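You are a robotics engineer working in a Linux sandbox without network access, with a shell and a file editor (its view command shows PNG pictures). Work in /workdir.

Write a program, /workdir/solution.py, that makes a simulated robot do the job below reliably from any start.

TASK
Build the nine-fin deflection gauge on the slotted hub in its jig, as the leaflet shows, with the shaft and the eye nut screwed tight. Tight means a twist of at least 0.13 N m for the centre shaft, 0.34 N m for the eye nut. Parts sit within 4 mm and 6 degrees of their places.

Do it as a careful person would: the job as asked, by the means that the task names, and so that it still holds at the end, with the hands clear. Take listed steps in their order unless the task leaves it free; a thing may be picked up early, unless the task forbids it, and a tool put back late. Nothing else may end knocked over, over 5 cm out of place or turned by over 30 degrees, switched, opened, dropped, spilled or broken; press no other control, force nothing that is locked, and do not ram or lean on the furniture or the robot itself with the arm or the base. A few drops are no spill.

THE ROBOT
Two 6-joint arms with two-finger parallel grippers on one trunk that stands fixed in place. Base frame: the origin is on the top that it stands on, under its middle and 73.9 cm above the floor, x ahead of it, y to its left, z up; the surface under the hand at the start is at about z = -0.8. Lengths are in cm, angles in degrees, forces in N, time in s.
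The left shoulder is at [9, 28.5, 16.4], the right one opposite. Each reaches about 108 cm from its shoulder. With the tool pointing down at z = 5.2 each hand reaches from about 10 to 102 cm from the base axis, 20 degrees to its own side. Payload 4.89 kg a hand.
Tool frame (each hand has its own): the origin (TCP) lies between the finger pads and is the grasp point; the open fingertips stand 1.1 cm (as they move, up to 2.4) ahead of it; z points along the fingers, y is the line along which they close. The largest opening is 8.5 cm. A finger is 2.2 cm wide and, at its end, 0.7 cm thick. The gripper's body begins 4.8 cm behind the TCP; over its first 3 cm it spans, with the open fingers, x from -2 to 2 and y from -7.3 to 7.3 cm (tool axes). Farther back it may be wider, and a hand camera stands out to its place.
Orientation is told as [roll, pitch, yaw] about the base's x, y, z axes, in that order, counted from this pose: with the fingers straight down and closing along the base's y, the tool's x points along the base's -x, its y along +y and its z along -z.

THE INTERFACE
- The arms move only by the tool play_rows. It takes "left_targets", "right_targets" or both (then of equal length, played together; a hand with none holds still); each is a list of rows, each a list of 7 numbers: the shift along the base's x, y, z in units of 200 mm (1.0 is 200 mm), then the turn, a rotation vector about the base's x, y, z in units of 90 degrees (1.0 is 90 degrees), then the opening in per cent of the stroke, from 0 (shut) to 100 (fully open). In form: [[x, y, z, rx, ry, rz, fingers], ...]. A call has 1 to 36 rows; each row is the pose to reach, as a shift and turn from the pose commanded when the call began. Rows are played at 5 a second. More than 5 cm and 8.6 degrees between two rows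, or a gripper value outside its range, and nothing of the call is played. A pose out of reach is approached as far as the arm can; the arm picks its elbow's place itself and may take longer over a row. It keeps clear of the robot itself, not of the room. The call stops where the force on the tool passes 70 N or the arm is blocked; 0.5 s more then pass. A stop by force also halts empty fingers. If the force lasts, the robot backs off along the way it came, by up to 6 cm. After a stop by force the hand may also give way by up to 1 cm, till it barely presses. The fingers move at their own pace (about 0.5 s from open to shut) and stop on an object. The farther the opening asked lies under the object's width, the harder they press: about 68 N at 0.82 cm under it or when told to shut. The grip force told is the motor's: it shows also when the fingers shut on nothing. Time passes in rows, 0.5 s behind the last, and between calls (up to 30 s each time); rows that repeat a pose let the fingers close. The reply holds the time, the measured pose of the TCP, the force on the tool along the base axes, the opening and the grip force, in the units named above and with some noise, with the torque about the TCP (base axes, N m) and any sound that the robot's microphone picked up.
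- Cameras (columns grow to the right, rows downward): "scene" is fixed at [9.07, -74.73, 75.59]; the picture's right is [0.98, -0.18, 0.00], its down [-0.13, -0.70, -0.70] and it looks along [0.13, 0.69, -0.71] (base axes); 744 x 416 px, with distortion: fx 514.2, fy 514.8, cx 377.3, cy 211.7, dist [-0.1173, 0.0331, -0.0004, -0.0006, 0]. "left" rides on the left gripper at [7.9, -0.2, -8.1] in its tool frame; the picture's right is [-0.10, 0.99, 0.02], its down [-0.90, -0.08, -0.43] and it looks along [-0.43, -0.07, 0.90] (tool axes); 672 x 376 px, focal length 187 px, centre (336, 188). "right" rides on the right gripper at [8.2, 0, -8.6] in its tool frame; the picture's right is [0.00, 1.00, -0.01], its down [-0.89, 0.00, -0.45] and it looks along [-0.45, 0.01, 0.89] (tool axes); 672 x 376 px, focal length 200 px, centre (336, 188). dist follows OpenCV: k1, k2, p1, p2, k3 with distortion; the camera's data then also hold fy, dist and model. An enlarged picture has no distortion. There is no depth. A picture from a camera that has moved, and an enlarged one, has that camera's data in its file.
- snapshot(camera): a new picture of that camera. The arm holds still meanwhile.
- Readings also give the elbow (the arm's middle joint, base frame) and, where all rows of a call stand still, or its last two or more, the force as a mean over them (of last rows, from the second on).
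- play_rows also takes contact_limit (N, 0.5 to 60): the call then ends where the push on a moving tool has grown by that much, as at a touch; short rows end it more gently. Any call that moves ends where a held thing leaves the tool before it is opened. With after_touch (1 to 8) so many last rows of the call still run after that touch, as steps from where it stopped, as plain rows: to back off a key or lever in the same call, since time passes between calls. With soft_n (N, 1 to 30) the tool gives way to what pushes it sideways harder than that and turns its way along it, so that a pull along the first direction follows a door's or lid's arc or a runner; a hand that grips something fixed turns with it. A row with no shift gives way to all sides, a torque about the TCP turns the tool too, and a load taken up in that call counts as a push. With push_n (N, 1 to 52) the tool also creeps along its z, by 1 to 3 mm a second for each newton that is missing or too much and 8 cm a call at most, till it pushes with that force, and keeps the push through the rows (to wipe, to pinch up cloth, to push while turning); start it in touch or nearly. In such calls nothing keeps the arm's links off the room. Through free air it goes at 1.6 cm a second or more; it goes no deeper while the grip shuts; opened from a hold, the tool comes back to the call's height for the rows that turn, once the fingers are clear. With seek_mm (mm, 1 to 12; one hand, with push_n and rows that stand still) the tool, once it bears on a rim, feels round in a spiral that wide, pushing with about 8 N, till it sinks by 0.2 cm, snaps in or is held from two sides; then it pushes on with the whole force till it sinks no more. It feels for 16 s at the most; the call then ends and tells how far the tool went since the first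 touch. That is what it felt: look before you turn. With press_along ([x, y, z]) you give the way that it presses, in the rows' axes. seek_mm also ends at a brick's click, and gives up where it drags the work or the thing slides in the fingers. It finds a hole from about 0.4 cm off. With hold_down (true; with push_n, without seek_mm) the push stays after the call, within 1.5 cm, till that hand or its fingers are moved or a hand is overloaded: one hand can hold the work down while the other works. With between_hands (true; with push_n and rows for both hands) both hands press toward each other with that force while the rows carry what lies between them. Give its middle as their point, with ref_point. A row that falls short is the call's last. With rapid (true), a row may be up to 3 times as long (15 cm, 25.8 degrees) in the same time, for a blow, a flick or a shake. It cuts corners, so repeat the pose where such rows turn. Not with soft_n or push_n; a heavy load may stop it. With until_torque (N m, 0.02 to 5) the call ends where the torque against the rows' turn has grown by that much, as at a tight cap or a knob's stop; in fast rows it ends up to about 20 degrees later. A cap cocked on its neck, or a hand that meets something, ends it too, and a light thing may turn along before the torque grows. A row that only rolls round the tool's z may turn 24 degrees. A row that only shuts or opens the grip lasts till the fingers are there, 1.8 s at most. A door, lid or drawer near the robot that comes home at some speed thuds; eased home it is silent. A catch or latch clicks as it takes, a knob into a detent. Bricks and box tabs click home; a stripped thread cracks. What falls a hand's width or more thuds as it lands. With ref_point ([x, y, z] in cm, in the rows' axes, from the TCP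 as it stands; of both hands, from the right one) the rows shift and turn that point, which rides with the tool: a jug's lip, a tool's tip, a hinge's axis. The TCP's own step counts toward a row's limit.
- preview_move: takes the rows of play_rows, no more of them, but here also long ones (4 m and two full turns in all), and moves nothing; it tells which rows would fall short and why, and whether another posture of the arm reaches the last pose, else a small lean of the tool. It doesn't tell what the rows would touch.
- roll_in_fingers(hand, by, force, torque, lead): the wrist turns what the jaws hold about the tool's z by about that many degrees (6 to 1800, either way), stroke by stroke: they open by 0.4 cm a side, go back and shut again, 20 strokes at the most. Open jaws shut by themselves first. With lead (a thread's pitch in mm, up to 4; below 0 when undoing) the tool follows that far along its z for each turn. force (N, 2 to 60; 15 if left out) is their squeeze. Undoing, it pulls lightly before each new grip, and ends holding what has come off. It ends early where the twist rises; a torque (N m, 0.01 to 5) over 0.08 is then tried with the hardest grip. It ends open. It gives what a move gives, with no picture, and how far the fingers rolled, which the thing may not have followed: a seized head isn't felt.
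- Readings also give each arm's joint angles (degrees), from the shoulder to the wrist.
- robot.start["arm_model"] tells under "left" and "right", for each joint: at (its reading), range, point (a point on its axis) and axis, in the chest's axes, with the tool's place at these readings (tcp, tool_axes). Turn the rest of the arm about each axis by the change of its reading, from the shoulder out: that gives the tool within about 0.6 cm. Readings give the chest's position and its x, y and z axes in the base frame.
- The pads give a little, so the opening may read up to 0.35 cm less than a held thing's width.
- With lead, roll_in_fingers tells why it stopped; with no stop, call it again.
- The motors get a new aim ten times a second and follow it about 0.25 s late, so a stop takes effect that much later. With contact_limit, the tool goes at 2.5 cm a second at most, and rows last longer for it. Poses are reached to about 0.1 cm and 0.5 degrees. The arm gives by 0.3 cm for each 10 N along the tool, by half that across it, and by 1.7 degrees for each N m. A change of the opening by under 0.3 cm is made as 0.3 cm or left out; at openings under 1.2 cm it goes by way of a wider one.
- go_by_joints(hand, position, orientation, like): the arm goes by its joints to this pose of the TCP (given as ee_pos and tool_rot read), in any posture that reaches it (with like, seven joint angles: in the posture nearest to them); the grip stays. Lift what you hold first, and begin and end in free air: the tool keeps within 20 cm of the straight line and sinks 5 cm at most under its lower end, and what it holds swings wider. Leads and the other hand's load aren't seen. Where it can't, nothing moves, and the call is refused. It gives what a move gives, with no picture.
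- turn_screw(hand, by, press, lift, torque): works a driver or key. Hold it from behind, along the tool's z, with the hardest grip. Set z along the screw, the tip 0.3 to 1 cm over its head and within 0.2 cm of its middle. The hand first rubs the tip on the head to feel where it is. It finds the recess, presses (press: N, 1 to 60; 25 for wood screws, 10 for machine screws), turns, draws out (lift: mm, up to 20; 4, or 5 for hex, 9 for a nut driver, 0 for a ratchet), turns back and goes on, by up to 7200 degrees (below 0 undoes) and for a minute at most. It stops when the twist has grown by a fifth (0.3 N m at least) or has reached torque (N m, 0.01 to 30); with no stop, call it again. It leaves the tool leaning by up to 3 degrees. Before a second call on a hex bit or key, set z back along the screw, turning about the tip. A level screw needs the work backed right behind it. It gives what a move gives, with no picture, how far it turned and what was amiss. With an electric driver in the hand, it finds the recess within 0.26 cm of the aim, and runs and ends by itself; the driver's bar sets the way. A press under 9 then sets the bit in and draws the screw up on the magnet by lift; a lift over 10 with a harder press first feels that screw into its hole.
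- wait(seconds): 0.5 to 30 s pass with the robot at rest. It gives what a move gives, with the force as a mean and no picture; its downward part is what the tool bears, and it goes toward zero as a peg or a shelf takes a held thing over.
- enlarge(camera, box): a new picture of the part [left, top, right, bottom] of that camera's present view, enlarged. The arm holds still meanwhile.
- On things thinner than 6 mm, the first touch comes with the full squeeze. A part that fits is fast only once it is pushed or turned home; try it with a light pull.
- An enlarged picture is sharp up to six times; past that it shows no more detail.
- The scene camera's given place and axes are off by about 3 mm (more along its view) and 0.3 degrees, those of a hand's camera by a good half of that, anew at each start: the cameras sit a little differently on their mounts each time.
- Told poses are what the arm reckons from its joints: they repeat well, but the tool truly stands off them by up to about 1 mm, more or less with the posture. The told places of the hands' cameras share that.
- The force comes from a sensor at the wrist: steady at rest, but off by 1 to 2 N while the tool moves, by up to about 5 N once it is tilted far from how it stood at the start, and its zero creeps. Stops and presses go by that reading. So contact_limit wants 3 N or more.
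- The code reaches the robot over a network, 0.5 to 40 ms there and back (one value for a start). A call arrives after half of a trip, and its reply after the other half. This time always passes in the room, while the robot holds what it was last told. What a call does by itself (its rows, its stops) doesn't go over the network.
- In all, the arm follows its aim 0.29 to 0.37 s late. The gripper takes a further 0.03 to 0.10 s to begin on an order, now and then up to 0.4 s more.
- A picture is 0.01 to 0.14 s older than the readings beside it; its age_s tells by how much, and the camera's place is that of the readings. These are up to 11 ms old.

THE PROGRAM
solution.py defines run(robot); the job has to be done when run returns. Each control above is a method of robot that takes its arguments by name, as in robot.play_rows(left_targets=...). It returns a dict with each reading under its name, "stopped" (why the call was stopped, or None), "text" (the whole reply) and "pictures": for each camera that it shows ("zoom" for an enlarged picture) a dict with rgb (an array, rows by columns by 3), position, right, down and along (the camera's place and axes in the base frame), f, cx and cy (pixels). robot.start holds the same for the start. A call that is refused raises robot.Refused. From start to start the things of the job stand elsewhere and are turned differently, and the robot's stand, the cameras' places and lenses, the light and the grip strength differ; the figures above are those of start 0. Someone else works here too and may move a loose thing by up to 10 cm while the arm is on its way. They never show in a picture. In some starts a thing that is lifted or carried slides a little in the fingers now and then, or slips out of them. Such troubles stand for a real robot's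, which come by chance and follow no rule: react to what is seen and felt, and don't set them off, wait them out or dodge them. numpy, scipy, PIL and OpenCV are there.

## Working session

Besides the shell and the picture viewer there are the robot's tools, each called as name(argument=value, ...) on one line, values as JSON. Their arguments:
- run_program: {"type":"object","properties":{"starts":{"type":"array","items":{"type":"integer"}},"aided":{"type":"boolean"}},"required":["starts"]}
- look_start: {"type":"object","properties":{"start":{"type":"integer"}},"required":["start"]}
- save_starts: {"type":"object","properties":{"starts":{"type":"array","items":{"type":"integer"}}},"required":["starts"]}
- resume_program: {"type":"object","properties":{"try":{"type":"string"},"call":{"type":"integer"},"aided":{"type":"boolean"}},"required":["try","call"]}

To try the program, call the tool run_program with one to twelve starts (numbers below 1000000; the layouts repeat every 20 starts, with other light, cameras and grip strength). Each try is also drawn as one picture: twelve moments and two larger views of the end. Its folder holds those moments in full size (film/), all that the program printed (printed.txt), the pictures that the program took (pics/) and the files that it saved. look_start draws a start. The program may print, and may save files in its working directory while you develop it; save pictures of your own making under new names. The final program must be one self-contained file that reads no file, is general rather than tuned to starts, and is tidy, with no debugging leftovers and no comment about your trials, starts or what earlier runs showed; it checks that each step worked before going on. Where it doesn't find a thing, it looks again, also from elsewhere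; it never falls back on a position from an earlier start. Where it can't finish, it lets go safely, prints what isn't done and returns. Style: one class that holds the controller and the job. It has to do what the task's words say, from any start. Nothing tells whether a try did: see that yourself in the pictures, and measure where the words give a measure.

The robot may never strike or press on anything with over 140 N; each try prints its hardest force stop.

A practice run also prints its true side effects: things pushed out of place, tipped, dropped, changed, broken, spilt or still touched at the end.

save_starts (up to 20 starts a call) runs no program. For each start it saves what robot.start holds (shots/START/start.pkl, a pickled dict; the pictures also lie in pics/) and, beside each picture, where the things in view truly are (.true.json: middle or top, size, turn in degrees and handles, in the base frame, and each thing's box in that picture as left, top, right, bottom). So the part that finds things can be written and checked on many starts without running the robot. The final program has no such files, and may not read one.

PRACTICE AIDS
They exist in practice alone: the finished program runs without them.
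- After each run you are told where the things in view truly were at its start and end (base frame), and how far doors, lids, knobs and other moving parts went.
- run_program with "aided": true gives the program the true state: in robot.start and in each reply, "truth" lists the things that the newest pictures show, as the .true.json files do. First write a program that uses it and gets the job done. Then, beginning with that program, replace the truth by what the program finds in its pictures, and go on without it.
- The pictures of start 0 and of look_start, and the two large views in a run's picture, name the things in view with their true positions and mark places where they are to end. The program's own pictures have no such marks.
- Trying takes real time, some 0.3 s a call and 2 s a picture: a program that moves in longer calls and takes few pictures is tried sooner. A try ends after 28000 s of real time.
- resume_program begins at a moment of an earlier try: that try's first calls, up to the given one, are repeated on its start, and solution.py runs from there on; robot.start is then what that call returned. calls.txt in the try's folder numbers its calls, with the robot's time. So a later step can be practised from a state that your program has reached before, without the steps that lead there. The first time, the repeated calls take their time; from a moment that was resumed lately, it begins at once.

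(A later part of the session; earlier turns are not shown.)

```bash
cd /workdir && cat dev/p3.py dev/p4.py
```

```text
# ---------------------------------------------------------------- the arms

HANDS = ('left', 'right')
OTHER = {'left': 'right', 'right': 'left'}
INWARD = {'left': -1, 'right': 1}
SHOULDER = {hand: np.array([6., -42. * INWARD[hand], 16.4]) for hand in HANDS}
UPPER_ARM, FOREARM, WRIST_ASIDE, WRIST_AHEAD, TOOL_LENGTH = 42.5, 39.2, 13.4, 10., 24.2
STROKE, ROW_SHIFT, ROW_TURN = 8.5, 4.4, 7.8
FINGERS_DOWN = np.diag([-1., 1., -1.])


def downward(yaw, tilt=0.):
    return turn(UP, yaw) @ turn(LEFT, tilt) @ FINGERS_DOWN


def fingertip(opening):
    """How far the fingertips stand ahead of the TCP."""
    return np.sqrt(5.7 ** 2 - (opening / 2 - .62) ** 2) - 3.3


def posture(hand, p, R):
    """Poses in the arm's own terms: azimuth, stretch, height, and the wrist's pitch, roll and spin."""
    wrist = p - TOOL_LENGTH * R[..., 2] - SHOULDER[hand]
    radius = np.maximum(norm(wrist[..., :2]), WRIST_ASIDE + .1)
    azimuth = bearing(wrist) - INWARD[hand] * np.degrees(np.arcsin(WRIST_ASIDE / radius))
    angles = Rotation.from_matrix(turn(UP, -azimuth) @ R @ FINGERS_DOWN).as_euler('YXZ', degrees=True)
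    return np.stack([wrap(azimuth), np.sqrt(radius ** 2 - WRIST_ASIDE ** 2), p[..., 2], *angles.T], -1)


def poses(hand, q):
    """The tool's places and axes for rows of postures."""
    R = turn(UP, q[:, 0]) @ Rotation.from_euler('YXZ', q[:, 3:], degrees=True).as_matrix() @ FINGERS_DOWN
    p = SHOULDER[hand] + q[:, 1:2] * heading(q[:, 0]) + WRIST_ASIDE * heading(q[:, 0] + 90 * INWARD[hand])
    return (p + TOOL_LENGTH * R[:, :, 2]) * LEVEL + q[:, 2:3] * UP, R


def wrist_in_plane(q):
    """How far ahead of and above the shoulder the forearm ends."""
    pitch, roll = np.radians(q[:, 3:5].T)
    return (q[:, 1] - WRIST_AHEAD * np.cos(pitch),
            q[:, 2] + TOOL_LENGTH * np.cos(pitch) * np.cos(roll) + WRIST_AHEAD * np.sin(pitch) - SHOULDER['left'][2])


def overreach(q):
    ahead, above = wrist_in_plane(q)
    return np.maximum(ahead - np.sqrt(np.maximum((UPPER_ARM + FOREARM - .7) ** 2 - above ** 2, 0)), 0)


def arm_angles(q):
    """The upper arm's lean and the elbow's bend."""
    ahead, above = wrist_in_plane(q)
    span = np.clip(np.hypot(ahead, above), 4, UPPER_ARM + FOREARM - 1e-6)
    lean = np.arctan2(ahead, above) - np.arccos((span ** 2 + UPPER_ARM ** 2 - FOREARM ** 2) / (2 * span * UPPER_ARM))
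    return np.degrees([lean, np.arccos((span ** 2 - UPPER_ARM ** 2 - FOREARM ** 2) / (2 * UPPER_ARM * FOREARM))])


def between(hand, start, end):
    """Rows of postures within reach from the start to the end, the last one twice."""
    def rows(count):
        q = np.linspace(start, end, count + 1)
        q[:, 1] -= overreach(q)
        return q
    p, R = poses(hand, rows(20))
    longest = max(norm(np.diff(p, axis=0)).max() / ROW_SHIFT, norm(turn_of(R[1:] @ R[:-1].mT)).max() / ROW_TURN)
    q = rows(int(20 * longest) + 1)
    return np.r_[q[1:], q[-1:]]


def through(hand, *corners):
    legs = [between(hand, a, b) for a, b in pairwise(corners) if abs(a - b).max() > 1e-6]
    return np.concatenate(legs or [corners[:1]])


def hand_balls(opening):
    """Balls that fill the fingers (first), the gripper and its camera, in the tool's axes."""
    tip, half = fingertip(opening), opening / 2
    finger = (.4, .4, .4), (.5, 1.2, .5), (.65, 2.2, .65), (.7, 3.3, .7), (1.4, 4.5, .7), (2.6, 5.1, .7), (4.1, 5.7, .7)
    fingers = [(x * (1.1 - r), y * (half + out), tip - back, r) for x, y, (out, back, r) in product((1, -1), (1, -1), finger)]
    links = [(0, y * across, z, 2) for y, (across, z) in
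             product((1, -1), ((2.9 + .6 * half, tip - 7.4), (4.2 + .25 * half, -7), (1.5, -6.8), (4.3, -9.5)))]
    body = [(0, 0, -12, 4), (0, 0, -15, 4.4), (0, 0, -19, 4.2), (0, 0, -24.2, 4.5),
            (8.2, 0, -9, 2.1), (5.5, 0, -12, 2), (-4.3, 0, -12.5, 2.2)]
    return np.array(fingers + links + body)


FINGERS, HAND, LOWER_ARM, TRUNK = np.s_[:, :28], np.s_[:, :47], np.s_[:, :53], np.s_[:, 53:]
MAST = np.array([(0, 0, 1, 6), (0, 0, 8, 6)] + [(2 - z / 5, 0, z, 3.) for z in range(14, 100, 4)])
STAND = np.r_[MAST, [(6, y, z, 7.) for y in (42, -42) for z in (2, 9, 16)]]


def arm_balls(hand, q, opening, load=np.zeros((0, 4))):
    """For rows of postures, balls that fill the arm from the fingertips to the shoulder, and its load."""
    p, R = poses(hand, q)
    out, aside = heading(q[:, 0]), heading(q[:, 0] + 90 * INWARD[hand])
    ahead, above = wrist_in_plane(q)
    lean = np.radians(arm_angles(q)[0])[:, None]
    wrist = SHOULDER[hand] + ahead[:, None] * out + above[:, None] * UP
    upper = UPPER_ARM * (np.sin(lean) * out + np.cos(lean) * UP)
    elbow = SHOULDER[hand] + upper
    links = ([((wrist + WRIST_ASIDE * aside + p - TOOL_LENGTH * R[:, :, 2]) / 2, 4.2)]
             + [(wrist + d * aside, 5) for d in (WRIST_ASIDE, 6.5, -.5)]
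             + [(wrist + t * (elbow - wrist), 4.2) for t in np.arange(1, 7) / 7]
             + [(elbow + d * aside, 6) for d in (2.7, 14.5)]
             + [(SHOULDER[hand] + 13.8 * aside + t * upper, 5.2) for t in np.arange(1, 6) / 6]
             + [(SHOULDER[hand] + d * aside, 6) for d in (6, 11, 15.8)])
    links = np.stack([np.c_[centre, np.full(len(q), r)] for centre, r in links], 1)

    def carried(balls):
        return np.concatenate([p[:, None] + balls[:, :3] @ R.mT,
                               np.broadcast_to(balls[:, 3:], (len(q), len(balls), 1))], 2)
    return np.concatenate([carried(hand_balls(opening)), links], 1), carried(load)


def gaps(balls, others):
    """For each ball, the gap to the nearest of the others."""
    squares = (balls[..., :3] ** 2).sum(-1)[..., None] + (others[:, :3] ** 2).sum(1) - 2 * balls[..., :3] @ others[:, :3].T
    return (np.sqrt(abs(squares)) - others[:, 3]).min(-1) - balls[..., 3]


# ---------------------------------------------------------------- the room

CEILING = 34
CYLINDERS = {'hub': [(5.6, -6.3, 0), (1.6, 0, .7), (.5, 0, 2.2)],
             'shaft': [(1.3, 0, 11.6), (.75, 11.6, 16.8)], 'cap': [(5.6, 0, 2.4), (1.6, 0, 4.1)],
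             'washer': [(1.75, 0, .5)], 'collar': [(2.05, 0, .9)], 'nut': [(1.4, 0, 1.4)]}
BOXES = {'fin': [((0, -.3, 0), (2.3, .3, 14.3)), ((0, -.3, 2.2), (5.15, .3, 12.1))],
         'rack': [((-3.2, -2.8, -.8), (5.4, 2.8, 1.85))], 'nut': [((-2.3, -.5, 1.4), (2.3, .5, 5.9))],
         'board': [((-12.3, -3.43, 0), (12.3, 3.43, BOARD_HEIGHT)), ((-9.6, -.6, 0), (9.6, .6, 2.55))],
         'jig': [((-5.2, -7.4, 0), (5.2, 7.4, 1.5))]}


def block_gap(excess):
    return norm(np.maximum(excess, 0)) + np.minimum(excess.max(-1), 0)


def thing_gaps(balls, parts):
    """For each ball, the gap to the nearest of these things, if that is under 6 cm."""
    flat = balls.reshape(-1, 4)
    gap = np.full(len(flat), 6.)
    for part in parts:
        near = np.flatnonzero(norm(flat[:, :3] - part.p) < 26 + flat[:, 3])
        q = (flat[near, :3] - part.p) @ part.R
        excesses = [np.c_[norm(q[:, :2]) - r * part.size[0], np.maximum(low * part.size[2] - q[:, 2], q[:, 2] - high * part.size[2])]
                    for r, low, high in CYLINDERS.get(part.kind, ())]
        excesses += [np.maximum(low * part.size - q, q - high * part.size) for low, high in BOXES.get(part.kind, ())]
        for excess in excesses:
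            gap[near] = np.minimum(gap[near], block_gap(excess) - flat[near, 3])
    return gap.reshape(balls.shape[:-1])


def hulls(part):
    """The corners of the blocks that enclose the thing."""
    rim = heading(np.arange(12) * 30.)
    return ([at(part, np.concatenate([r * rim + z * UP for z in ends])) for r, *ends in CYLINDERS.get(part.kind, ())]
            + [at(part, list(product(*zip(*box)))) for box in BOXES.get(part.kind, ())])


def bare_wood(view, z):
    """The pixels that have the colour of the bench top."""
    red, green, blue = cv2.split(np.log(blur(view.rgb.astype(np.float32), .8) + 3))
    hues = red - blue, green - (red + blue) / 2
    middle = np.array([5, -40, z]), (45, 80), 1
    valid = from_above(view, view.unblocked, *middle) > 0
    counts, *edges = np.histogram2d(*[from_above(view, hue, *middle)[valid] for hue in hues], 80, ((.1, 1.7), (-.4, .4)))
    cell = np.unravel_index(blur(counts, 2.5).argmax(), counts.shape)
    warm, tint = (hue - edge[i:i + 2].mean() for hue, edge, i in zip(hues, edges, cell))
    mask = ((warm > -.16) & (warm < .22) & (abs(tint) < .08)).astype(np.uint8)
    return cv2.morphologyEx(cv2.medianBlur(mask, 3), cv2.MORPH_OPEN, np.ones((5, 5))) * view.unblocked


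def room_map(views, z, parts):
    """From each 1 cm cell the distance to anything unknown, below zero inside it.

    Something stands wherever the views show neither bare wood nor a known thing, and it is taken
    to reach up as far as no view sees the wood through it.
    """
    floor, cells = CORNER + z * UP, EXTENT[:2]
    clear, covered = np.zeros(EXTENT[::-1], np.uint8), np.zeros(cells[::-1], np.uint8)
    for view in views:
        other = view.unblocked * (1 - view.wood)
        for corners in (corners for part in parts for corners in hulls(part)):
            pixels = cv2.convexHull(np.clip(project(view, corners), -9999, 9999).round().astype(np.int32))
            cv2.polylines(cv2.fillConvexPoly(other, pixels, 0), [pixels], True, 0, 5)
        covered += from_above(view, other, floor, cells, 1)
        for level in range(min(CEILING, int(view.eye[2] - z - 3))):
            clear[level] += from_above(view, view.wood, floor + level * UP, cells, 1)
    x, y = np.meshgrid(*(CORNER[i] + np.arange(cells[i]) for i in (0, 1)))
    foot = (covered >= 3 + 3 * clear[0].astype(int)) & (x > np.where(abs(abs(y) - 42) < 11, 17, 8))
    foot = ndimage.binary_opening(foot, np.ones((3, 3)))
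    near, taken = ndimage.binary_dilation(foot), np.zeros(clear.shape, bool)
    taken[0] = foot
    for level in range(1, CEILING):
        taken[level] = ndimage.binary_dilation(taken[level - 1]) & (near if level < 22 else foot) & (clear[level] == 0)
    distance = ndimage.distance_transform_edt(~taken) - ndimage.distance_transform_edt(taken)
    return Record(floor=floor, distance=distance.astype(np.float32))


def room_gaps(room, balls):
    cell = np.moveaxis(balls[..., 2::-1] - room.floor[::-1], -1, 0)
    return ndimage.map_coordinates(room.distance, cell, order=1, mode='nearest') - balls[..., 3]
# ---------------------------------------------------------------- how the parts rest and are held

# name, seat on the hub, depth of the fit, likeness beyond doubt
PARTS = {kind: Record(name=name, seat=np.array(seat), depth=depth, plain=plain) for kind, name, seat, depth, plain in (
    ('shaft', 'centre shaft', (0, 0, 1.3), .85, .4),
    ('fin', 'fin', (2.16, 0, -TAB_HEIGHT), TAB_HEIGHT, .4),
    ('cap', 'nose cap', (0, 0, 10.75), 6.7, .4),
    ('washer', 'brass washer', (0, 0, 14.85), 2.6, .58),
    ('collar', 'red collar', (0, 0, 15.35), 2.1, .58),
    ('nut', 'eye nut', (0, 0, 16.75), .75, .55))}
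ORDER = ['shaft'] + 9 * ['fin'] + ['cap', 'washer', 'collar', 'nut']

# a point to grip at, how far the fingertips go past it, and how wide the part is there
STANDING = {'shaft': ((0, 0, 11.6), -.35, 1.49), 'fin': ((2.37, 0, FIN_HEIGHT), 3.65, .53), 'cap': ((0, 0, 2.4), -.12, 3.2),
            'washer': ((0, 0, 0), 0, 3.44), 'collar': ((0, 0, 0), -.05, 4.1), 'nut': ((0, 0, EYE_HEIGHT), 1.15, .97)}
LYING = {'shaft': ((0, 0, 5.5), 1.2, 2.55), 'fin': ((FIN_WIDTH / 2, 0, FIN_HEIGHT / 2), 1.2, FIN_WIDTH),
         'nut': ((0, 0, EYE_HEIGHT), 1.2, 4.57)}


def middle_of(part):
    return at(part, DRAWINGS[part.kind].box.mean(0))


def radius_of(part):
    return norm(np.ptp(DRAWINGS[part.kind].box, axis=0) * part.size) / 2


def top_of(part):
    return at(part, DRAWINGS[part.kind].box)[:, 2].max()


def lies(part):
    return part.kind in LYING and part.R[2, 2] < .8


def flat(part):
    return np.ptp(at(part, DRAWINGS[part.kind].box)[:, 2]) < 1.3


def beyond_doubt(part):
    """The likeness above which a sighting of this part is no chance."""
    return .62 if part.kind == 'fin' and lies(part) else PARTS[part.kind].plain


def end_for_end(fin):
    return thing('fin', at(fin, FIN_HEIGHT * UP), fin.R * (1, -1, -1), fin.size)


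def attitudes(kind, size, bench):
    """Sets of guesses at how the part rests, the likeliest first, each with the heights of its clearest edges."""
    wide, _, tall = size

    def standing(foot, edges, step=360):
        z = bench + foot * tall
        return [thing(kind, z * UP, R, size) for R in turn(UP, np.arange(0., 360, step))], z + np.array(edges) * tall

    def lying(height, rise, edge, step):
        axes = heading(np.arange(0., 360, step)) + np.tan(np.radians(rise)) * UP
        return [thing(kind, (bench + height) * UP, frame(z, np.cross(UP, z)), size) for z in axes], [bench + edge]

    if kind == 'fin':
        return [standing(RACK_FLOOR, (FIN_HEIGHT - TAB_HEIGHT, FIN_HEIGHT), 7.5), lying(.27 * wide, 0, .4, 4)]
    if kind == 'shaft':
        return [standing(foot, (11.6, 15.3, SHAFT_HEIGHT)) for foot in (BOARD_HEIGHT, 0)] + [lying(1.28 * wide, 0, 1.2, 4)]
    if kind == 'nut':
        return [lying(1.35 * wide, -11.5, .8, 15), lying(1.25 * wide + BOARD_HEIGHT * tall, -25, 1.1, 15),
                lying(1.37 * wide, 5, 1.5, 15)] + [standing(foot, (1.4, EYE_HEIGHT + EYE_RADIUS), 15) for foot in (0, BOARD_HEIGHT)]
    edges = {'cap': (1.85, 4.1), 'washer': (.4,), 'collar': (.7,)}[kind]
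    return [standing(foot, edges) for foot in (0, BOARD_HEIGHT, RACK_HEIGHT, HUB_HEIGHT + 13.15)]


def nearest_pieces(views, part, margin, count=8):
    middle = middle_of(part)
    showing = [view for view in views if shown(view, project(view, middle), -60)]
    return cut(sorted(showing, key=lambda view: norm(view.eye - middle))[:count], part, margin)


def overlaps(part, others):
    core = at(part, STANDING[part.kind][0]) if part.kind == 'fin' else middle_of(part)
    if part.kind == 'nut':
        core = at(part, EYE_HEIGHT * UP)
    return thing_gaps(np.r_[core, 0], others) < (1 if part.kind == 'fin' and not lies(part) else 0)


def detect(views, kind, count, size, bench, known, phantoms):
    """Up to so many parts of this kind that the views show beside the known things."""
    scored = []
    for guesses, heights in attitudes(kind, size, bench):
        for guess in candidates(views, guesses, heights, 6 + 2 * ORDER.count(kind)):
            if not overlaps(guess, known):
                pieces = nearest_pieces(views, guess, .5)
                part = fit(guess, pieces, [.5, .5, .2, 0, 0, 5 * (kind in LYING)], .3)
                scored.append((likeness(part, pieces)[0] / beyond_doubt(part), part))
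        found, sure = [], 0
        for score, part in sorted(scored, key=lambda pair: -pair[0]):
            if score > (1.1 if overlaps(part, phantoms) else .7) and len(found) < count and not overlaps(part, found):
                found.append(part)
                sure += score > 1
        if sure == count:
            break
    return found


def find_fixtures(views, hub, bench):
    """The jig's foot, and the parts board if the views show it."""
    guesses = [thing('jig', hub.p * LEVEL + bench * UP, R @ hub.R, hub.size) for R in turn(UP, np.arange(9) * 40.)]
    jig = search(guesses, nearest_pieces(views, guesses[0], 3), lattice(.2, .2), .3, [hub])
    guesses, boards = [thing('board', bench * UP, R, hub.size) for R in turn(UP, np.arange(0., 180, 2))], []
    for guess in candidates(views, guesses, [bench + BOARD_HEIGHT * hub.size[2]], 12):
        pieces = nearest_pieces(views, guess, 3)
        board = fit(search([guess], pieces, np.outer(np.arange(-3, 3, .15), guess.R[:, 0]), .15), pieces, [.5, .5, 0, 0, 0, 2])
        boards.append((likeness(board, pieces)[0], board))
    score, board = max(boards, key=lambda pair: pair[0])
    return [jig, board] if score > .4 else [jig]


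def measure(part, views, others, reach):
    """The part where these close views show it, and its likeness there."""
    pieces = cut(views, part, reach)
    others = [other for other in others if norm(middle_of(other) - middle_of(part)) < 16]
    spin = 5 * (lies(part) or part.kind in ('fin', 'nut'))
    upright = thing(part.kind, part.p, frame(UP, part.R[:, 0]), part.size)
    start = search([part], pieces, lattice(reach, .12), .12, others)
    free = fit(start, pieces, [.5, .5, .3, 4, 4, spin], .35, others)
    score = likeness(free, pieces, others=others)[0]
    if free.R[2, 2] > .99:
        upright = moved(upright, middle_of(free) - middle_of(upright))
        upright = fit(upright, pieces, [.5, .5, .3, 0, 0, spin], .25, others)
        if (plumb := likeness(upright, pieces, others=others)[0]) > score - .04:
            return upright, plumb
    return free, score


def holding(part, spot, R, back, floor=-99.):
    """The grasp of this spot by a tool that comes from the back, its fingertips staying above the floor."""
    point, depth, width = at(part, spot[0]), spot[1], spot[2] * part.size[0]
    lean = R[:, 0] @ back
    tips = point + np.clip(4 * lean, -.7, .7) * R[:, 0] + (.4 * abs(lean) - depth) * back
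    tips = tips + max(floor + 1.1 * abs(R[2, 0]) + (width / 2 + .7) * abs(R[2, 1]) - tips[2], 0) * back
    rise = ((at(part, DRAWINGS[part.kind].box) - tips) @ back).max() + 1.1 * abs(lean) + 2.5
    p = tips - fingertip(width) * R[:, 2]
    return Record(part=part, p=p, R=R, back=back, hover=p + rise * back, width=width, opening=width + 1.7)


def grasps(part, bench):
    """The ways to take the part from where it rests, each with its own awkwardness."""
    if lies(part):
        spot = LYING[part.kind]
        across = unit(np.cross(UP, part.R[:, 2])) if part.kind == 'shaft' else part.R[:, 0]
        across = unit(across * LEVEL) if abs(across[2]) < .1 else across
        back = unit(UP - across * across[2])
        ahead = np.cross(across, back) * -np.sign(np.cross(across, back) @ part.R[:, 2])
        yaws = {'nut': {0: 0, 15: .2, -15: .2, 30: .7, -30: .7, 180: 2, 152: 2.7, -152: 2.7},
                'shaft': {0: 0, 180: 2}, 'fin': {0: 0, 180: 0}}[part.kind]
    else:
        spot, back, ahead = STANDING[part.kind], part.R[:, 2], part.R[:, 0]
        yaws = {0: 0, 180: .3} if part.kind in ('fin', 'nut') else dict.fromkeys(range(0, 360, 10), 0)
    ways = []
    for yaw, tilt in product(yaws, (0, 10, -10, 20, -20, 30, -30)):
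        way = holding(part, spot, turn(back, yaw) @ frame(-back, ahead) @ turn(LEFT, tilt), back, bench)
        way.cost = yaws[yaw] + abs(tilt) / 40 + (tilt / 30) ** 2
        if lies(part) and part.kind != 'fin':
            way.cost += 6 * max(-way.R[:, 2] @ part.R[:, 2], 0)
        ways.append(way)
    return ways


def free_spot(load):
    """Where a second hand takes a part that is held lying: by its top, away from the nearer finger."""
    point, depth, width = STANDING[load.kind]
    return point + .7 * load.R[0, 0] * np.sign(load.R[0, 2]) * AHEAD * (load.kind == 'nut'), depth, width


def in_tool(part, p, R):
    return thing(part.kind, (part.p - p) @ R, R.T @ part.R, part.size)


def carrying(load, goal):
    """The tool's pose that brings its load to the goal."""
    R = goal.R @ load.R.T
    return goal.p - R @ load.p, R


def load_balls(load, sag):
    """Balls in the tool's axes that fill the load, also where it would be after sliding this far."""
    rows = {'fin': [(x, 0, z, 1) for x in (1, 4.2) for z in (1 + .6 * (x - 1), 5, 7, 9)],
            'shaft': [(0, 0, z, 1.4) for z in range(1, 12, 2)], 'nut': [(0, 0, 1, 1.6), (0, 0, EYE_HEIGHT, 2.3)],
            'cap': [(*(4.3 * heading(a) + 1.2 * UP), 1.4) for a in np.arange(12) * 30.]}.get(load.kind, [(0, 0, 1, 2)])
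    balls = np.c_[at(load, np.array(rows)[:, :3]), np.array(rows)[:, 3]]
    return np.r_[balls, balls + (0, 0, sag, 0)]
```

```bash
cd /workdir && sed -n 1,380p dev/p5.py
```

```text
# ---------------------------------------------------------------- the controller and the job

PARKED = np.array([0., 10, 72, 0, 0, 0])
SURVEY = ((0, 22), (0, 34), (25, 44), (42, 52), (62, 40), (25, 26))
CALIBRATION = ((-135, 20, 0), (-45, 20, 0), (45, 20, 0), (135, 20, 0), (90, 38, 0), (90, 27, 22), (-90, 27, 22), (-90, 38, 0))
# how much of the shift and of the wrist's turn is done at a route's middle corner, and how far that bulges out
DETOURS = ((.5, .5, 0), (0, 1, 0), (1, 0, 0), (.5, .5, 10), (.5, .5, -10))
COLLISION = 4
NO_BALLS = np.zeros((0, 4))
SHAFT_TORQUE, NUT_TORQUE, THREAD_LEAD, THREAD_TRAVEL = .25, .5, .15, .6
ATTEMPTS = 10


class GaugeBuilder:
    """A step that fails raises RuntimeError and is tried again; LookupError ends the job."""

    def __init__(self, robot):
        self.robot, self.now = robot, dict(robot.start)
        self.opening = dict.fromkeys(HANDS, STROKE)
        self.load = dict.fromkeys(HANDS)
        self.snags = {hand: [] for hand in HANDS}
        self.error = {hand: np.zeros(9) for hand in HANDS}
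        self.camera = {}
        for hand in HANDS:
            p, R = self.pose(hand)
            camera = self.camera[hand] = view_of(robot.start['pictures'][hand], hand, R)
            camera.eye, camera.axes = (camera.eye - p) @ R, R.T @ camera.axes
        self.bench, self.size = -.5, np.ones(3)
        self.built, self.loose, self.fixtures, self.phantoms = [], [], [], []
        self.overviews, self.tried_grasps = [], []
        self.room = room_map([], self.bench, [])
        self.origin = self.missed_at = None

    # ------------------------------------------------------------ readings and plain moves

    def call(self, control, **arguments):
        reply = getattr(self.robot, control)(**arguments)
        self.now.update(reply)
        for hand in HANDS:
            if self.load[hand] and self.width(hand) < .2:
                self.missed_at, self.load[hand] = self.pose(hand)[0], None
                raise RuntimeError('it slipped out of the fingers')
        return reply

    def pose(self, hand):
        R = Rotation.from_euler('xyz', self.now[hand + '_tool_rot'], degrees=True).as_matrix() @ FINGERS_DOWN
        return self.now[hand + '_ee_pos'] + self.error[hand][6:], R

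    def posture(self, hand):
        return posture(hand, *self.pose(hand))

    def width(self, hand):
        return self.now[hand + '_grip_width']

    def held(self, hand):
        (p, R), load = self.pose(hand), self.load[hand]
        return thing(load.kind, p + R @ load.p, R @ load.R, load.size)

    def force_at_rest(self, hand):
        return np.array(self.call('wait', seconds=.5)[hand + '_contact_force'])

    def play(self, hand, places, turns, **options):
        """Moves the tool through these poses; tells why it stopped short, if it did."""
        while len(places):
            p, R = self.pose(hand)
            swings = turn_of(turns[:36] @ R.T)
            count = np.r_[norm(swings) > 150, True].argmax()
            rows = np.c_[(places[:count] - p) / 20, swings[:count] / 90, np.full(count, 100 * self.opening[hand] / STROKE)]
            if stopped := self.call('play_rows', **{hand + '_targets': rows.tolist()}, **options)['stopped']:
                return stopped
            if norm(self.pose(hand)[0] - places[count - 1]) > .7:
                raise RuntimeError("the arm didn't get there")
            places, turns = places[count:], turns[count:]
        return None

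    def glide(self, hand, p, R=None, pace=ROW_SHIFT, **options):
        """A straight move."""
        start, axes = self.pose(hand)
        swing = np.zeros(3) if R is None else turn_of(R @ axes.T)
        count = int(max(norm(p - start) / pace, norm(swing) / ROW_TURN)) + 1
        share = np.arange(1, count + 1) / count
        return self.play(hand, start + np.outer(share, p - start), turn(swing, share) @ axes, **options)

    def shift(self, hand, step, **options):
        return self.glide(hand, self.pose(hand)[0] + step, **options)

    def roll(self, hand, angle, sink=0., about=None, **options):
        """Turns the tool clockwise about an upright axis, by default its own."""
        p, R = self.pose(hand)
        about, count = p if about is None else about, int(abs(angle) / ROW_TURN) + 1
        share = np.arange(1, count + 1) / count
        swings = turn(UP, -share * angle)
        return self.play(hand, about + swings @ (p - about) - np.outer(share, sink * UP), swings @ R, **options)

    def grip(self, hand, opening):
        self.opening[hand] = min(opening, STROKE)
        self.shift(hand, 0.)

    # ------------------------------------------------------------ keeping clear

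    def crowding(self, hand, q, opening, load=NO_BALLS, spare=None, beside=None, finger_room=.5):
        """For rows of postures, how near the arm comes to anything: 0 is well clear, 1 about touching."""
        arm, load = arm_balls(hand, q, opening, load)
        if beside is None:
            beside = arm_balls(OTHER[hand], PARKED[None], STROKE)[0][0]
        balls = np.concatenate([arm, load], 1)
        gap = thing_gaps(balls, [part for part in self.built + self.loose + self.fixtures if part is not spare])
        above = balls[..., 2] - balls[..., 3] - self.bench
        above[FINGERS] += 1
        gap = np.minimum(np.minimum(gap, above), gaps(balls, beside) - 2)
        gap[LOWER_ARM] = np.minimum(gap[LOWER_ARM], gaps(arm[LOWER_ARM], STAND))
        gap[:, :arm.shape[1]] = np.minimum(gap[:, :arm.shape[1]], gaps(arm, MAST) - 1)
        own = norm(arm[HAND][:, :, None, :3] - arm[TRUNK][:, None, :, :3]) - arm[TRUNK][:, None, :, 3]
        gap[HAND] = np.minimum(gap[HAND], own.min(2) - arm[HAND][..., 3] - 2.5)
        wanted = np.full(gap.shape, 2.)
        wanted[FINGERS] = finger_room
        known = np.clip(1 - gap / wanted, 0, 1) ** 2 + 6 * np.maximum(-gap, 0)
        unknown = np.maximum(2.5 - room_gaps(self.room, balls), 0) ** 1.5 / 8
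        beyond = (overreach(q) > .01) | (np.hypot(*wrist_in_plane(q)) < 15.8) | (abs(q[:, 5]) > 171) | (abs(q[:, 4]) > 62)
        snagged = sum(2 * np.exp(-norm((q - snag) / (12, 6, 6, 20, 20, 60)) ** 2) for snag in self.snags[hand])
        return known.max(1) + unknown.max(1) + snagged + 50 * beyond

    def approach_cost(self, hand, p, R, opening, rises=(0, 4, 9, 15), **options):
        """For each pose, the crowding on coming straight down to it."""
        q = posture(hand, p, R)[:, None] + np.outer(rises, (0, 0, 1, 0, 0, 0))
        return self.crowding(hand, q.reshape(-1, 6), opening, **options).reshape(len(p), -1).max(1)

    def arm(self, hand):
        return arm_balls(hand, self.posture(hand)[None], self.width(hand))[0][0]

    def route(self, hand, goal):
        """Rows of postures to the goal: up, across and down, as low and as straight as is clear."""
        start = self.posture(hand)
        load = load_balls(self.load[hand], 2.) if self.load[hand] else NO_BALLS
        crowding = partial(self.crowding, hand, opening=max(self.width(hand), self.opening[hand]),
                           beside=self.arm(OTHER[hand]))
        given, options = crowding(np.array([start, goal])).max(), []
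        lowest = min((max if self.load[hand] else min)(start[2], goal[2]), 45)
        for (shifted, turned, bulge), height in product(DETOURS, np.arange(lowest, 60, 2.5)):
            ends = np.array([start, goal])
            ends[:, 2] = np.maximum(ends[:, 2], height)
            corner = ends[0] + np.repeat([shifted, turned], 3) * (ends[1] - ends[0]) + (0, bulge, 0, 0, 0, 0)
            straight = (shifted, turned, bulge) == DETOURS[0]
            across = through(hand, *ends) if straight else through(hand, ends[0], corner, ends[1])
            up, down = through(hand, start, ends[0]), through(hand, ends[1], goal)
            worst = max(crowding(across, load=load, finger_room=2).max(), crowding(np.r_[up, down]).max() - given)
            options.append((worst + height / 200 + .15 * (not straight), np.r_[up, across, down]))
            if worst < .01:
                break
        cost, q = min(options, key=lambda option: option[0])
        if cost > COLLISION + given:
            raise RuntimeError('there is no clear way')
        return q

    def travel(self, hand, goal):
        """Goes to a posture; where the arm is held up, the spot is shunned from then on."""
        q = self.route(hand, goal)
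        try:
            if self.play(hand, *poses(hand, q)):
                raise RuntimeError('the arm was stopped on its way')
        except (RuntimeError, self.robot.Refused):
            if self.missed_at is None:
                self.snags[hand].append(q[min(norm(q - self.posture(hand)).argmin() + 1, len(q) - 1)])
            raise

    def go(self, hand, p, R):
        self.travel(hand, posture(hand, p, R))

    def parked(self, hand):
        return abs(self.posture(hand) - PARKED).max() < 2

    def park(self, hand):
        if not self.parked(hand):
            self.travel(hand, PARKED)

    def make_ready(self):
        """Lifts both hands, brings a backward-reaching arm round, and parks them."""
        for hand in HANDS:
            self.shift(hand, max(43 - self.pose(hand)[0][2], 0) * UP)
        for hand in sorted(HANDS, key=lambda hand: self.posture(hand)[0] * INWARD[hand]):
            first = self.now[hand + '_joint angles'][0]
            q = np.array([[first * INWARD[hand], 12, 60, 0, 0, 0]])
            if abs(wrap(q[0, 0] - self.posture(hand)[0])) > 10:
                lean, bend = arm_angles(q)[:, 0].tolist()
                self.call('go_by_joints', hand=hand, position=poses(hand, q)[0][0].tolist(),
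                          orientation=[0, 0, first * INWARD[hand]], like=[first, lean, 0, bend, lean + bend, 90, 0])
            self.park(hand)

    # ------------------------------------------------------------ looking

    def picture(self, hand, box=None):
        if box is None:
            picture = self.call('snapshot', camera=hand)['pictures'][hand]
        else:
            picture = self.call('enlarge', camera=hand, box=[float(edge) for edge in box])['pictures']['zoom']
        view = view_of(picture, hand, self.pose(hand)[1])
        remount(view, self.error[hand])
        balls = np.concatenate([self.arm('left'), self.arm('right'), STAND])
        view.blind = balls[norm(balls[:, :3] - view.eye) > balls[:, 3] + 1]
        view.unblocked = unblocked(view)
        return view

    def zoom(self, hand, points, margin):
        """An enlarged picture that shows these points and this much round them."""
        camera, (p, R) = self.camera[hand], self.pose(hand)
        points, full = (points - p) @ R, np.array(camera.rgb.shape[1::-1])
        pixels, spare = project(camera, points), margin * camera.f / norm(points - camera.eye)[:, None]
        low, high = (pixels - spare).min(0), (pixels + spare).max(0)
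        half = full / 2 * np.clip(((high - low) / full).max(), 1 / 6, 1 / 1.5)
        centre = np.clip((low + high) / 2, half, full - half)
        return self.picture(hand, np.r_[centre - half, centre + half])

    def look_at(self, hand, part, margin=2.):
        return self.zoom(hand, at(part, DRAWINGS[part.kind].box), margin)

    def overview(self, hand):
        view = self.picture(hand)
        view.wood = bare_wood(view, self.bench)
        self.overviews.append(view)

    def map_room(self):
        self.room = room_map(self.overviews, self.bench, self.built + self.loose + self.fixtures)

    def survey(self, yaw=0.):
        """Views of the whole bench from high above."""
        views, self.overviews = [], []
        for hand in HANDS:
            self.park(OTHER[hand])
            self.opening[hand] = STROKE
            for azimuth, stretch in SURVEY:
                self.travel(hand, np.array([azimuth * INWARD[hand], stretch, 40, 0, 0, (yaw - azimuth) * INWARD[hand]]))
                self.overview(hand)
                views += [self.picture(hand, (207, top, 465, top + 144)) for top in (0, 90, 170)[:2 + (stretch > 30)]]
        return views

    def stand_off(self, hand, point, sights, nearest=14., spare=None):
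        """Brings the camera where it sees the point from another side than along these sight lines."""
        self.park(OTHER[hand])
        now, options = self.posture(hand), []
        R = np.array([downward(yaw, tilt) for yaw in np.arange(0., 360, 30) for tilt in (0., 14.)])
        for distance in nearest + np.array([0, 7, 14, 22]):
            p = point - distance * R[:, :, 2]
            q, line = posture(hand, p, R), self.camera[hand].eye - distance * UP
            beam = np.c_[distance * UP + np.outer(np.arange(5, 20, 2), unit(line)), np.zeros(8)]
            cost = (2 * self.crowding(hand, q, STROKE, finger_room=2) + distance / 80 + abs(q[:, 5] - now[5]) / 900
                    + np.minimum(self.crowding(hand, q, STROKE, beam, spare), 1) / 2)
            for sight in sights:
                cost += np.exp(-(norm(R @ unit(line) - unit(sight)) / .4) ** 2)
            options.append((cost.min(), q[cost.argmin()]))
        self.opening[hand] = STROKE
        self.travel(hand, min(options, key=lambda option: option[0])[1])

    def calibrate(self, hand, hub):
        """Learns how this hand's camera sits from all-round views of the hub; gives the hub and the views."""
        self.park(OTHER[hand])
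        azimuth, views = posture(hand, hub.p, FINGERS_DOWN)[0], []
        for yaw, distance, tilt in CALIBRATION:
            R = downward(azimuth + yaw, tilt)
            q = posture(hand, hub.p - distance * R[:, 2], R)
            if self.crowding(hand, q[None], STROKE)[0] < 1:
                self.travel(hand, q)
                views.append(self.zoom(hand, hub.p[None], 7))
        self.error[hand], hub = calibration(views, hub, self.error[hand])
        return hub, views

    def find_hub(self):
        """Finds the hub, and by it the cameras' errors, the bench's height and the parts' size."""
        for yaw in (0., 70., -50.):
            views = self.survey(yaw)
            self.map_room()
            for guess in hub_candidates(views)[:1]:
                guesses = [thing('hub', guess.p, guess.R, (wide, wide, 1)) for wide in np.arange(.8, 1.12, .03)]
                hub = search(guesses, nearest_pieces(views, guess, 2, 3), lattice(1.4, .2), .2)
                try:
                    (right, close), (left, _) = (self.calibrate(hand, hub) for hand in HANDS[::-1])
                except RuntimeError:
                    continue
                hub = thing('hub', (left.p + right.p) / 2, right.R, (left.size + right.size) / 2)
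                hub.size[2] = (right.p[2] - bench_height(close, right.p - HUB_HEIGHT * UP, 1.6)) / HUB_HEIGHT
                self.error['left'][6:], self.error['right'][6:] = hub.p - left.p, hub.p - right.p
                self.built, self.size, self.bench = [hub], hub.size, hub.p[2] - HUB_HEIGHT * hub.size[2]
                for view in views + self.overviews:
                    remount(view, self.error[view.hand])
                return views
        raise LookupError("the slotted hub isn't to be seen")

    def lacking(self, kind):
        return ORDER.count(kind) - sum(part.kind == kind for part in self.built + self.loose)

    def take_stock(self, views):
        """Looks in these views for every part whose place isn't known."""
        for kind in ('cap', 'collar', 'washer', 'shaft', 'fin', 'nut'):
            if self.lacking(kind):
                phantoms = [part for part in self.phantoms if part.kind == kind]
                for part in detect(views, kind, self.lacking(kind), self.size, self.bench, self.built + self.loose, phantoms):
                    self.loose.append(part)
                    if kind == 'fin' and not lies(part):
                        self.fixtures.append(thing('rack', part.p, part.R, part.size))

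    def nearer_hand(self, point):
        return min(HANDS, key=lambda hand: abs(norm((point - SHOULDER[hand]) * LEVEL) - 42))

    def look_round(self, place):
        """Views of the bench round a place, from four sides."""
        point, views = place * LEVEL + (self.bench + 4) * UP, []
        hand = self.nearer_hand(point)
        for _ in range(4):
            self.stand_off(hand, point, [view.eye - point for view in views], 32)
            views.append(self.zoom(hand, point[None], 19))
        return views

    def locate(self, kind):
        """The part of this kind to take next; looks again, and from elsewhere, if none is known."""
        if self.missed_at is not None:
            place, self.missed_at = self.missed_at, None
            self.take_stock(self.look_round(place))
        for yaw in (0., 70., -50., None):
            if parts := [part for part in self.loose if part.kind == kind]:
                return min(parts, key=lambda part: norm(part.p - self.built[0].p) + 200 * len(self.tries_at(part)))
            if yaw is None:
                raise LookupError(f"the {PARTS[kind].name} isn't to be seen")
            self.take_stock(self.survey(yaw))
            self.phantoms = []
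            self.map_room()

    def tries_at(self, part):
        return [way for way in self.tried_grasps if way.part.kind == part.kind and norm(way.part.p - part.p) < 2]

    def give_up(self, part, why):
        """Stops believing in a part, so that it is looked for anew."""
        self.loose = [other for other in self.loose if other is not part]
        self.phantoms.append(part)
        self.missed_at = part.p
        raise RuntimeError(why)

    def examine(self, part, views, reach):
        """Measures a loose part anew, and gives it up if the newest view doesn't show it there."""
        loose = [other for other in self.loose if other is not part]
        seen, score = measure(part, views, self.built + loose, reach)
        latest = likeness(seen, cut(views[-1:], seen, .5), lattice(.2, .1), self.built + loose).max()
        if score < .8 * beyond_doubt(seen) or latest < .5 * score:
            self.give_up(part, "it isn't where it seemed to be")
        self.loose = loose + [seen]
        return seen

    # ------------------------------------------------------------ handling

    def free_seats(self, kind):
        hub = self.built[0]
        seats = [thing(kind, hub.p + R @ (PARTS[kind].seat * hub.size), R, hub.size)
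                 for R in turn(UP, np.arange(9) * 40.) @ hub.R]
        return [seat for seat in seats if not any(part.kind == kind and norm(part.p - seat.p) < .7 for part in self.built)]

    def best_seat(self, hand, load):
        """The cost and the place of the best seat; slots that are awkward for the other hand go first."""
        seats = self.free_seats(load.kind)
        p, R = map(np.array, zip(*(carrying(load, seat) for seat in seats)))
        cost = self.approach_cost(hand, p, R, STANDING[load.kind][2], rises=(1, 4, 8), finger_room=.2)
        if load.kind == 'fin':
            cost -= abs(posture(OTHER[hand], p, R)[:, 5]) / 2000
        else:
            cost += abs(posture(hand, p, R)[:, 5] - (90 if load.kind == 'nut' else .5 * self.posture(hand)[5])) / 500
        return cost.min(), seats[cost.argmin()]

    def plan_grasp(self, part):
        """The hand and the grasp that keep clearest of everything."""
        options = []
        for hand in HANDS:
            ways = grasps(part, self.bench)
            p, R = np.array([way.p for way in ways]), np.array([way.R for way in ways])
            q = posture(hand, p, R)
            crowdings = self.approach_cost(hand, p, R, ways[0].opening, spare=part)
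            costs = crowdings + abs(q[:, 5]) / 1500 + (q[:, 1] / 110) ** 2 + .1 * self.parked(hand)
            for way, cost in compress(zip(ways, costs), crowdings < COLLISION):
                way.hand, way.cost = hand, way.cost + cost
                way.cost += sum(.3 + 2 * np.exp(-(norm(turn_of(old.R @ way.R.T)) / 25) ** 2)
                                for old in self.tries_at(part) if old.hand == hand)
                if part.kind == 'fin' and not lies(part):
                    way.cost += self.best_seat(hand, in_tool(part, way.p, way.R))[0]
                options.append(way)
```

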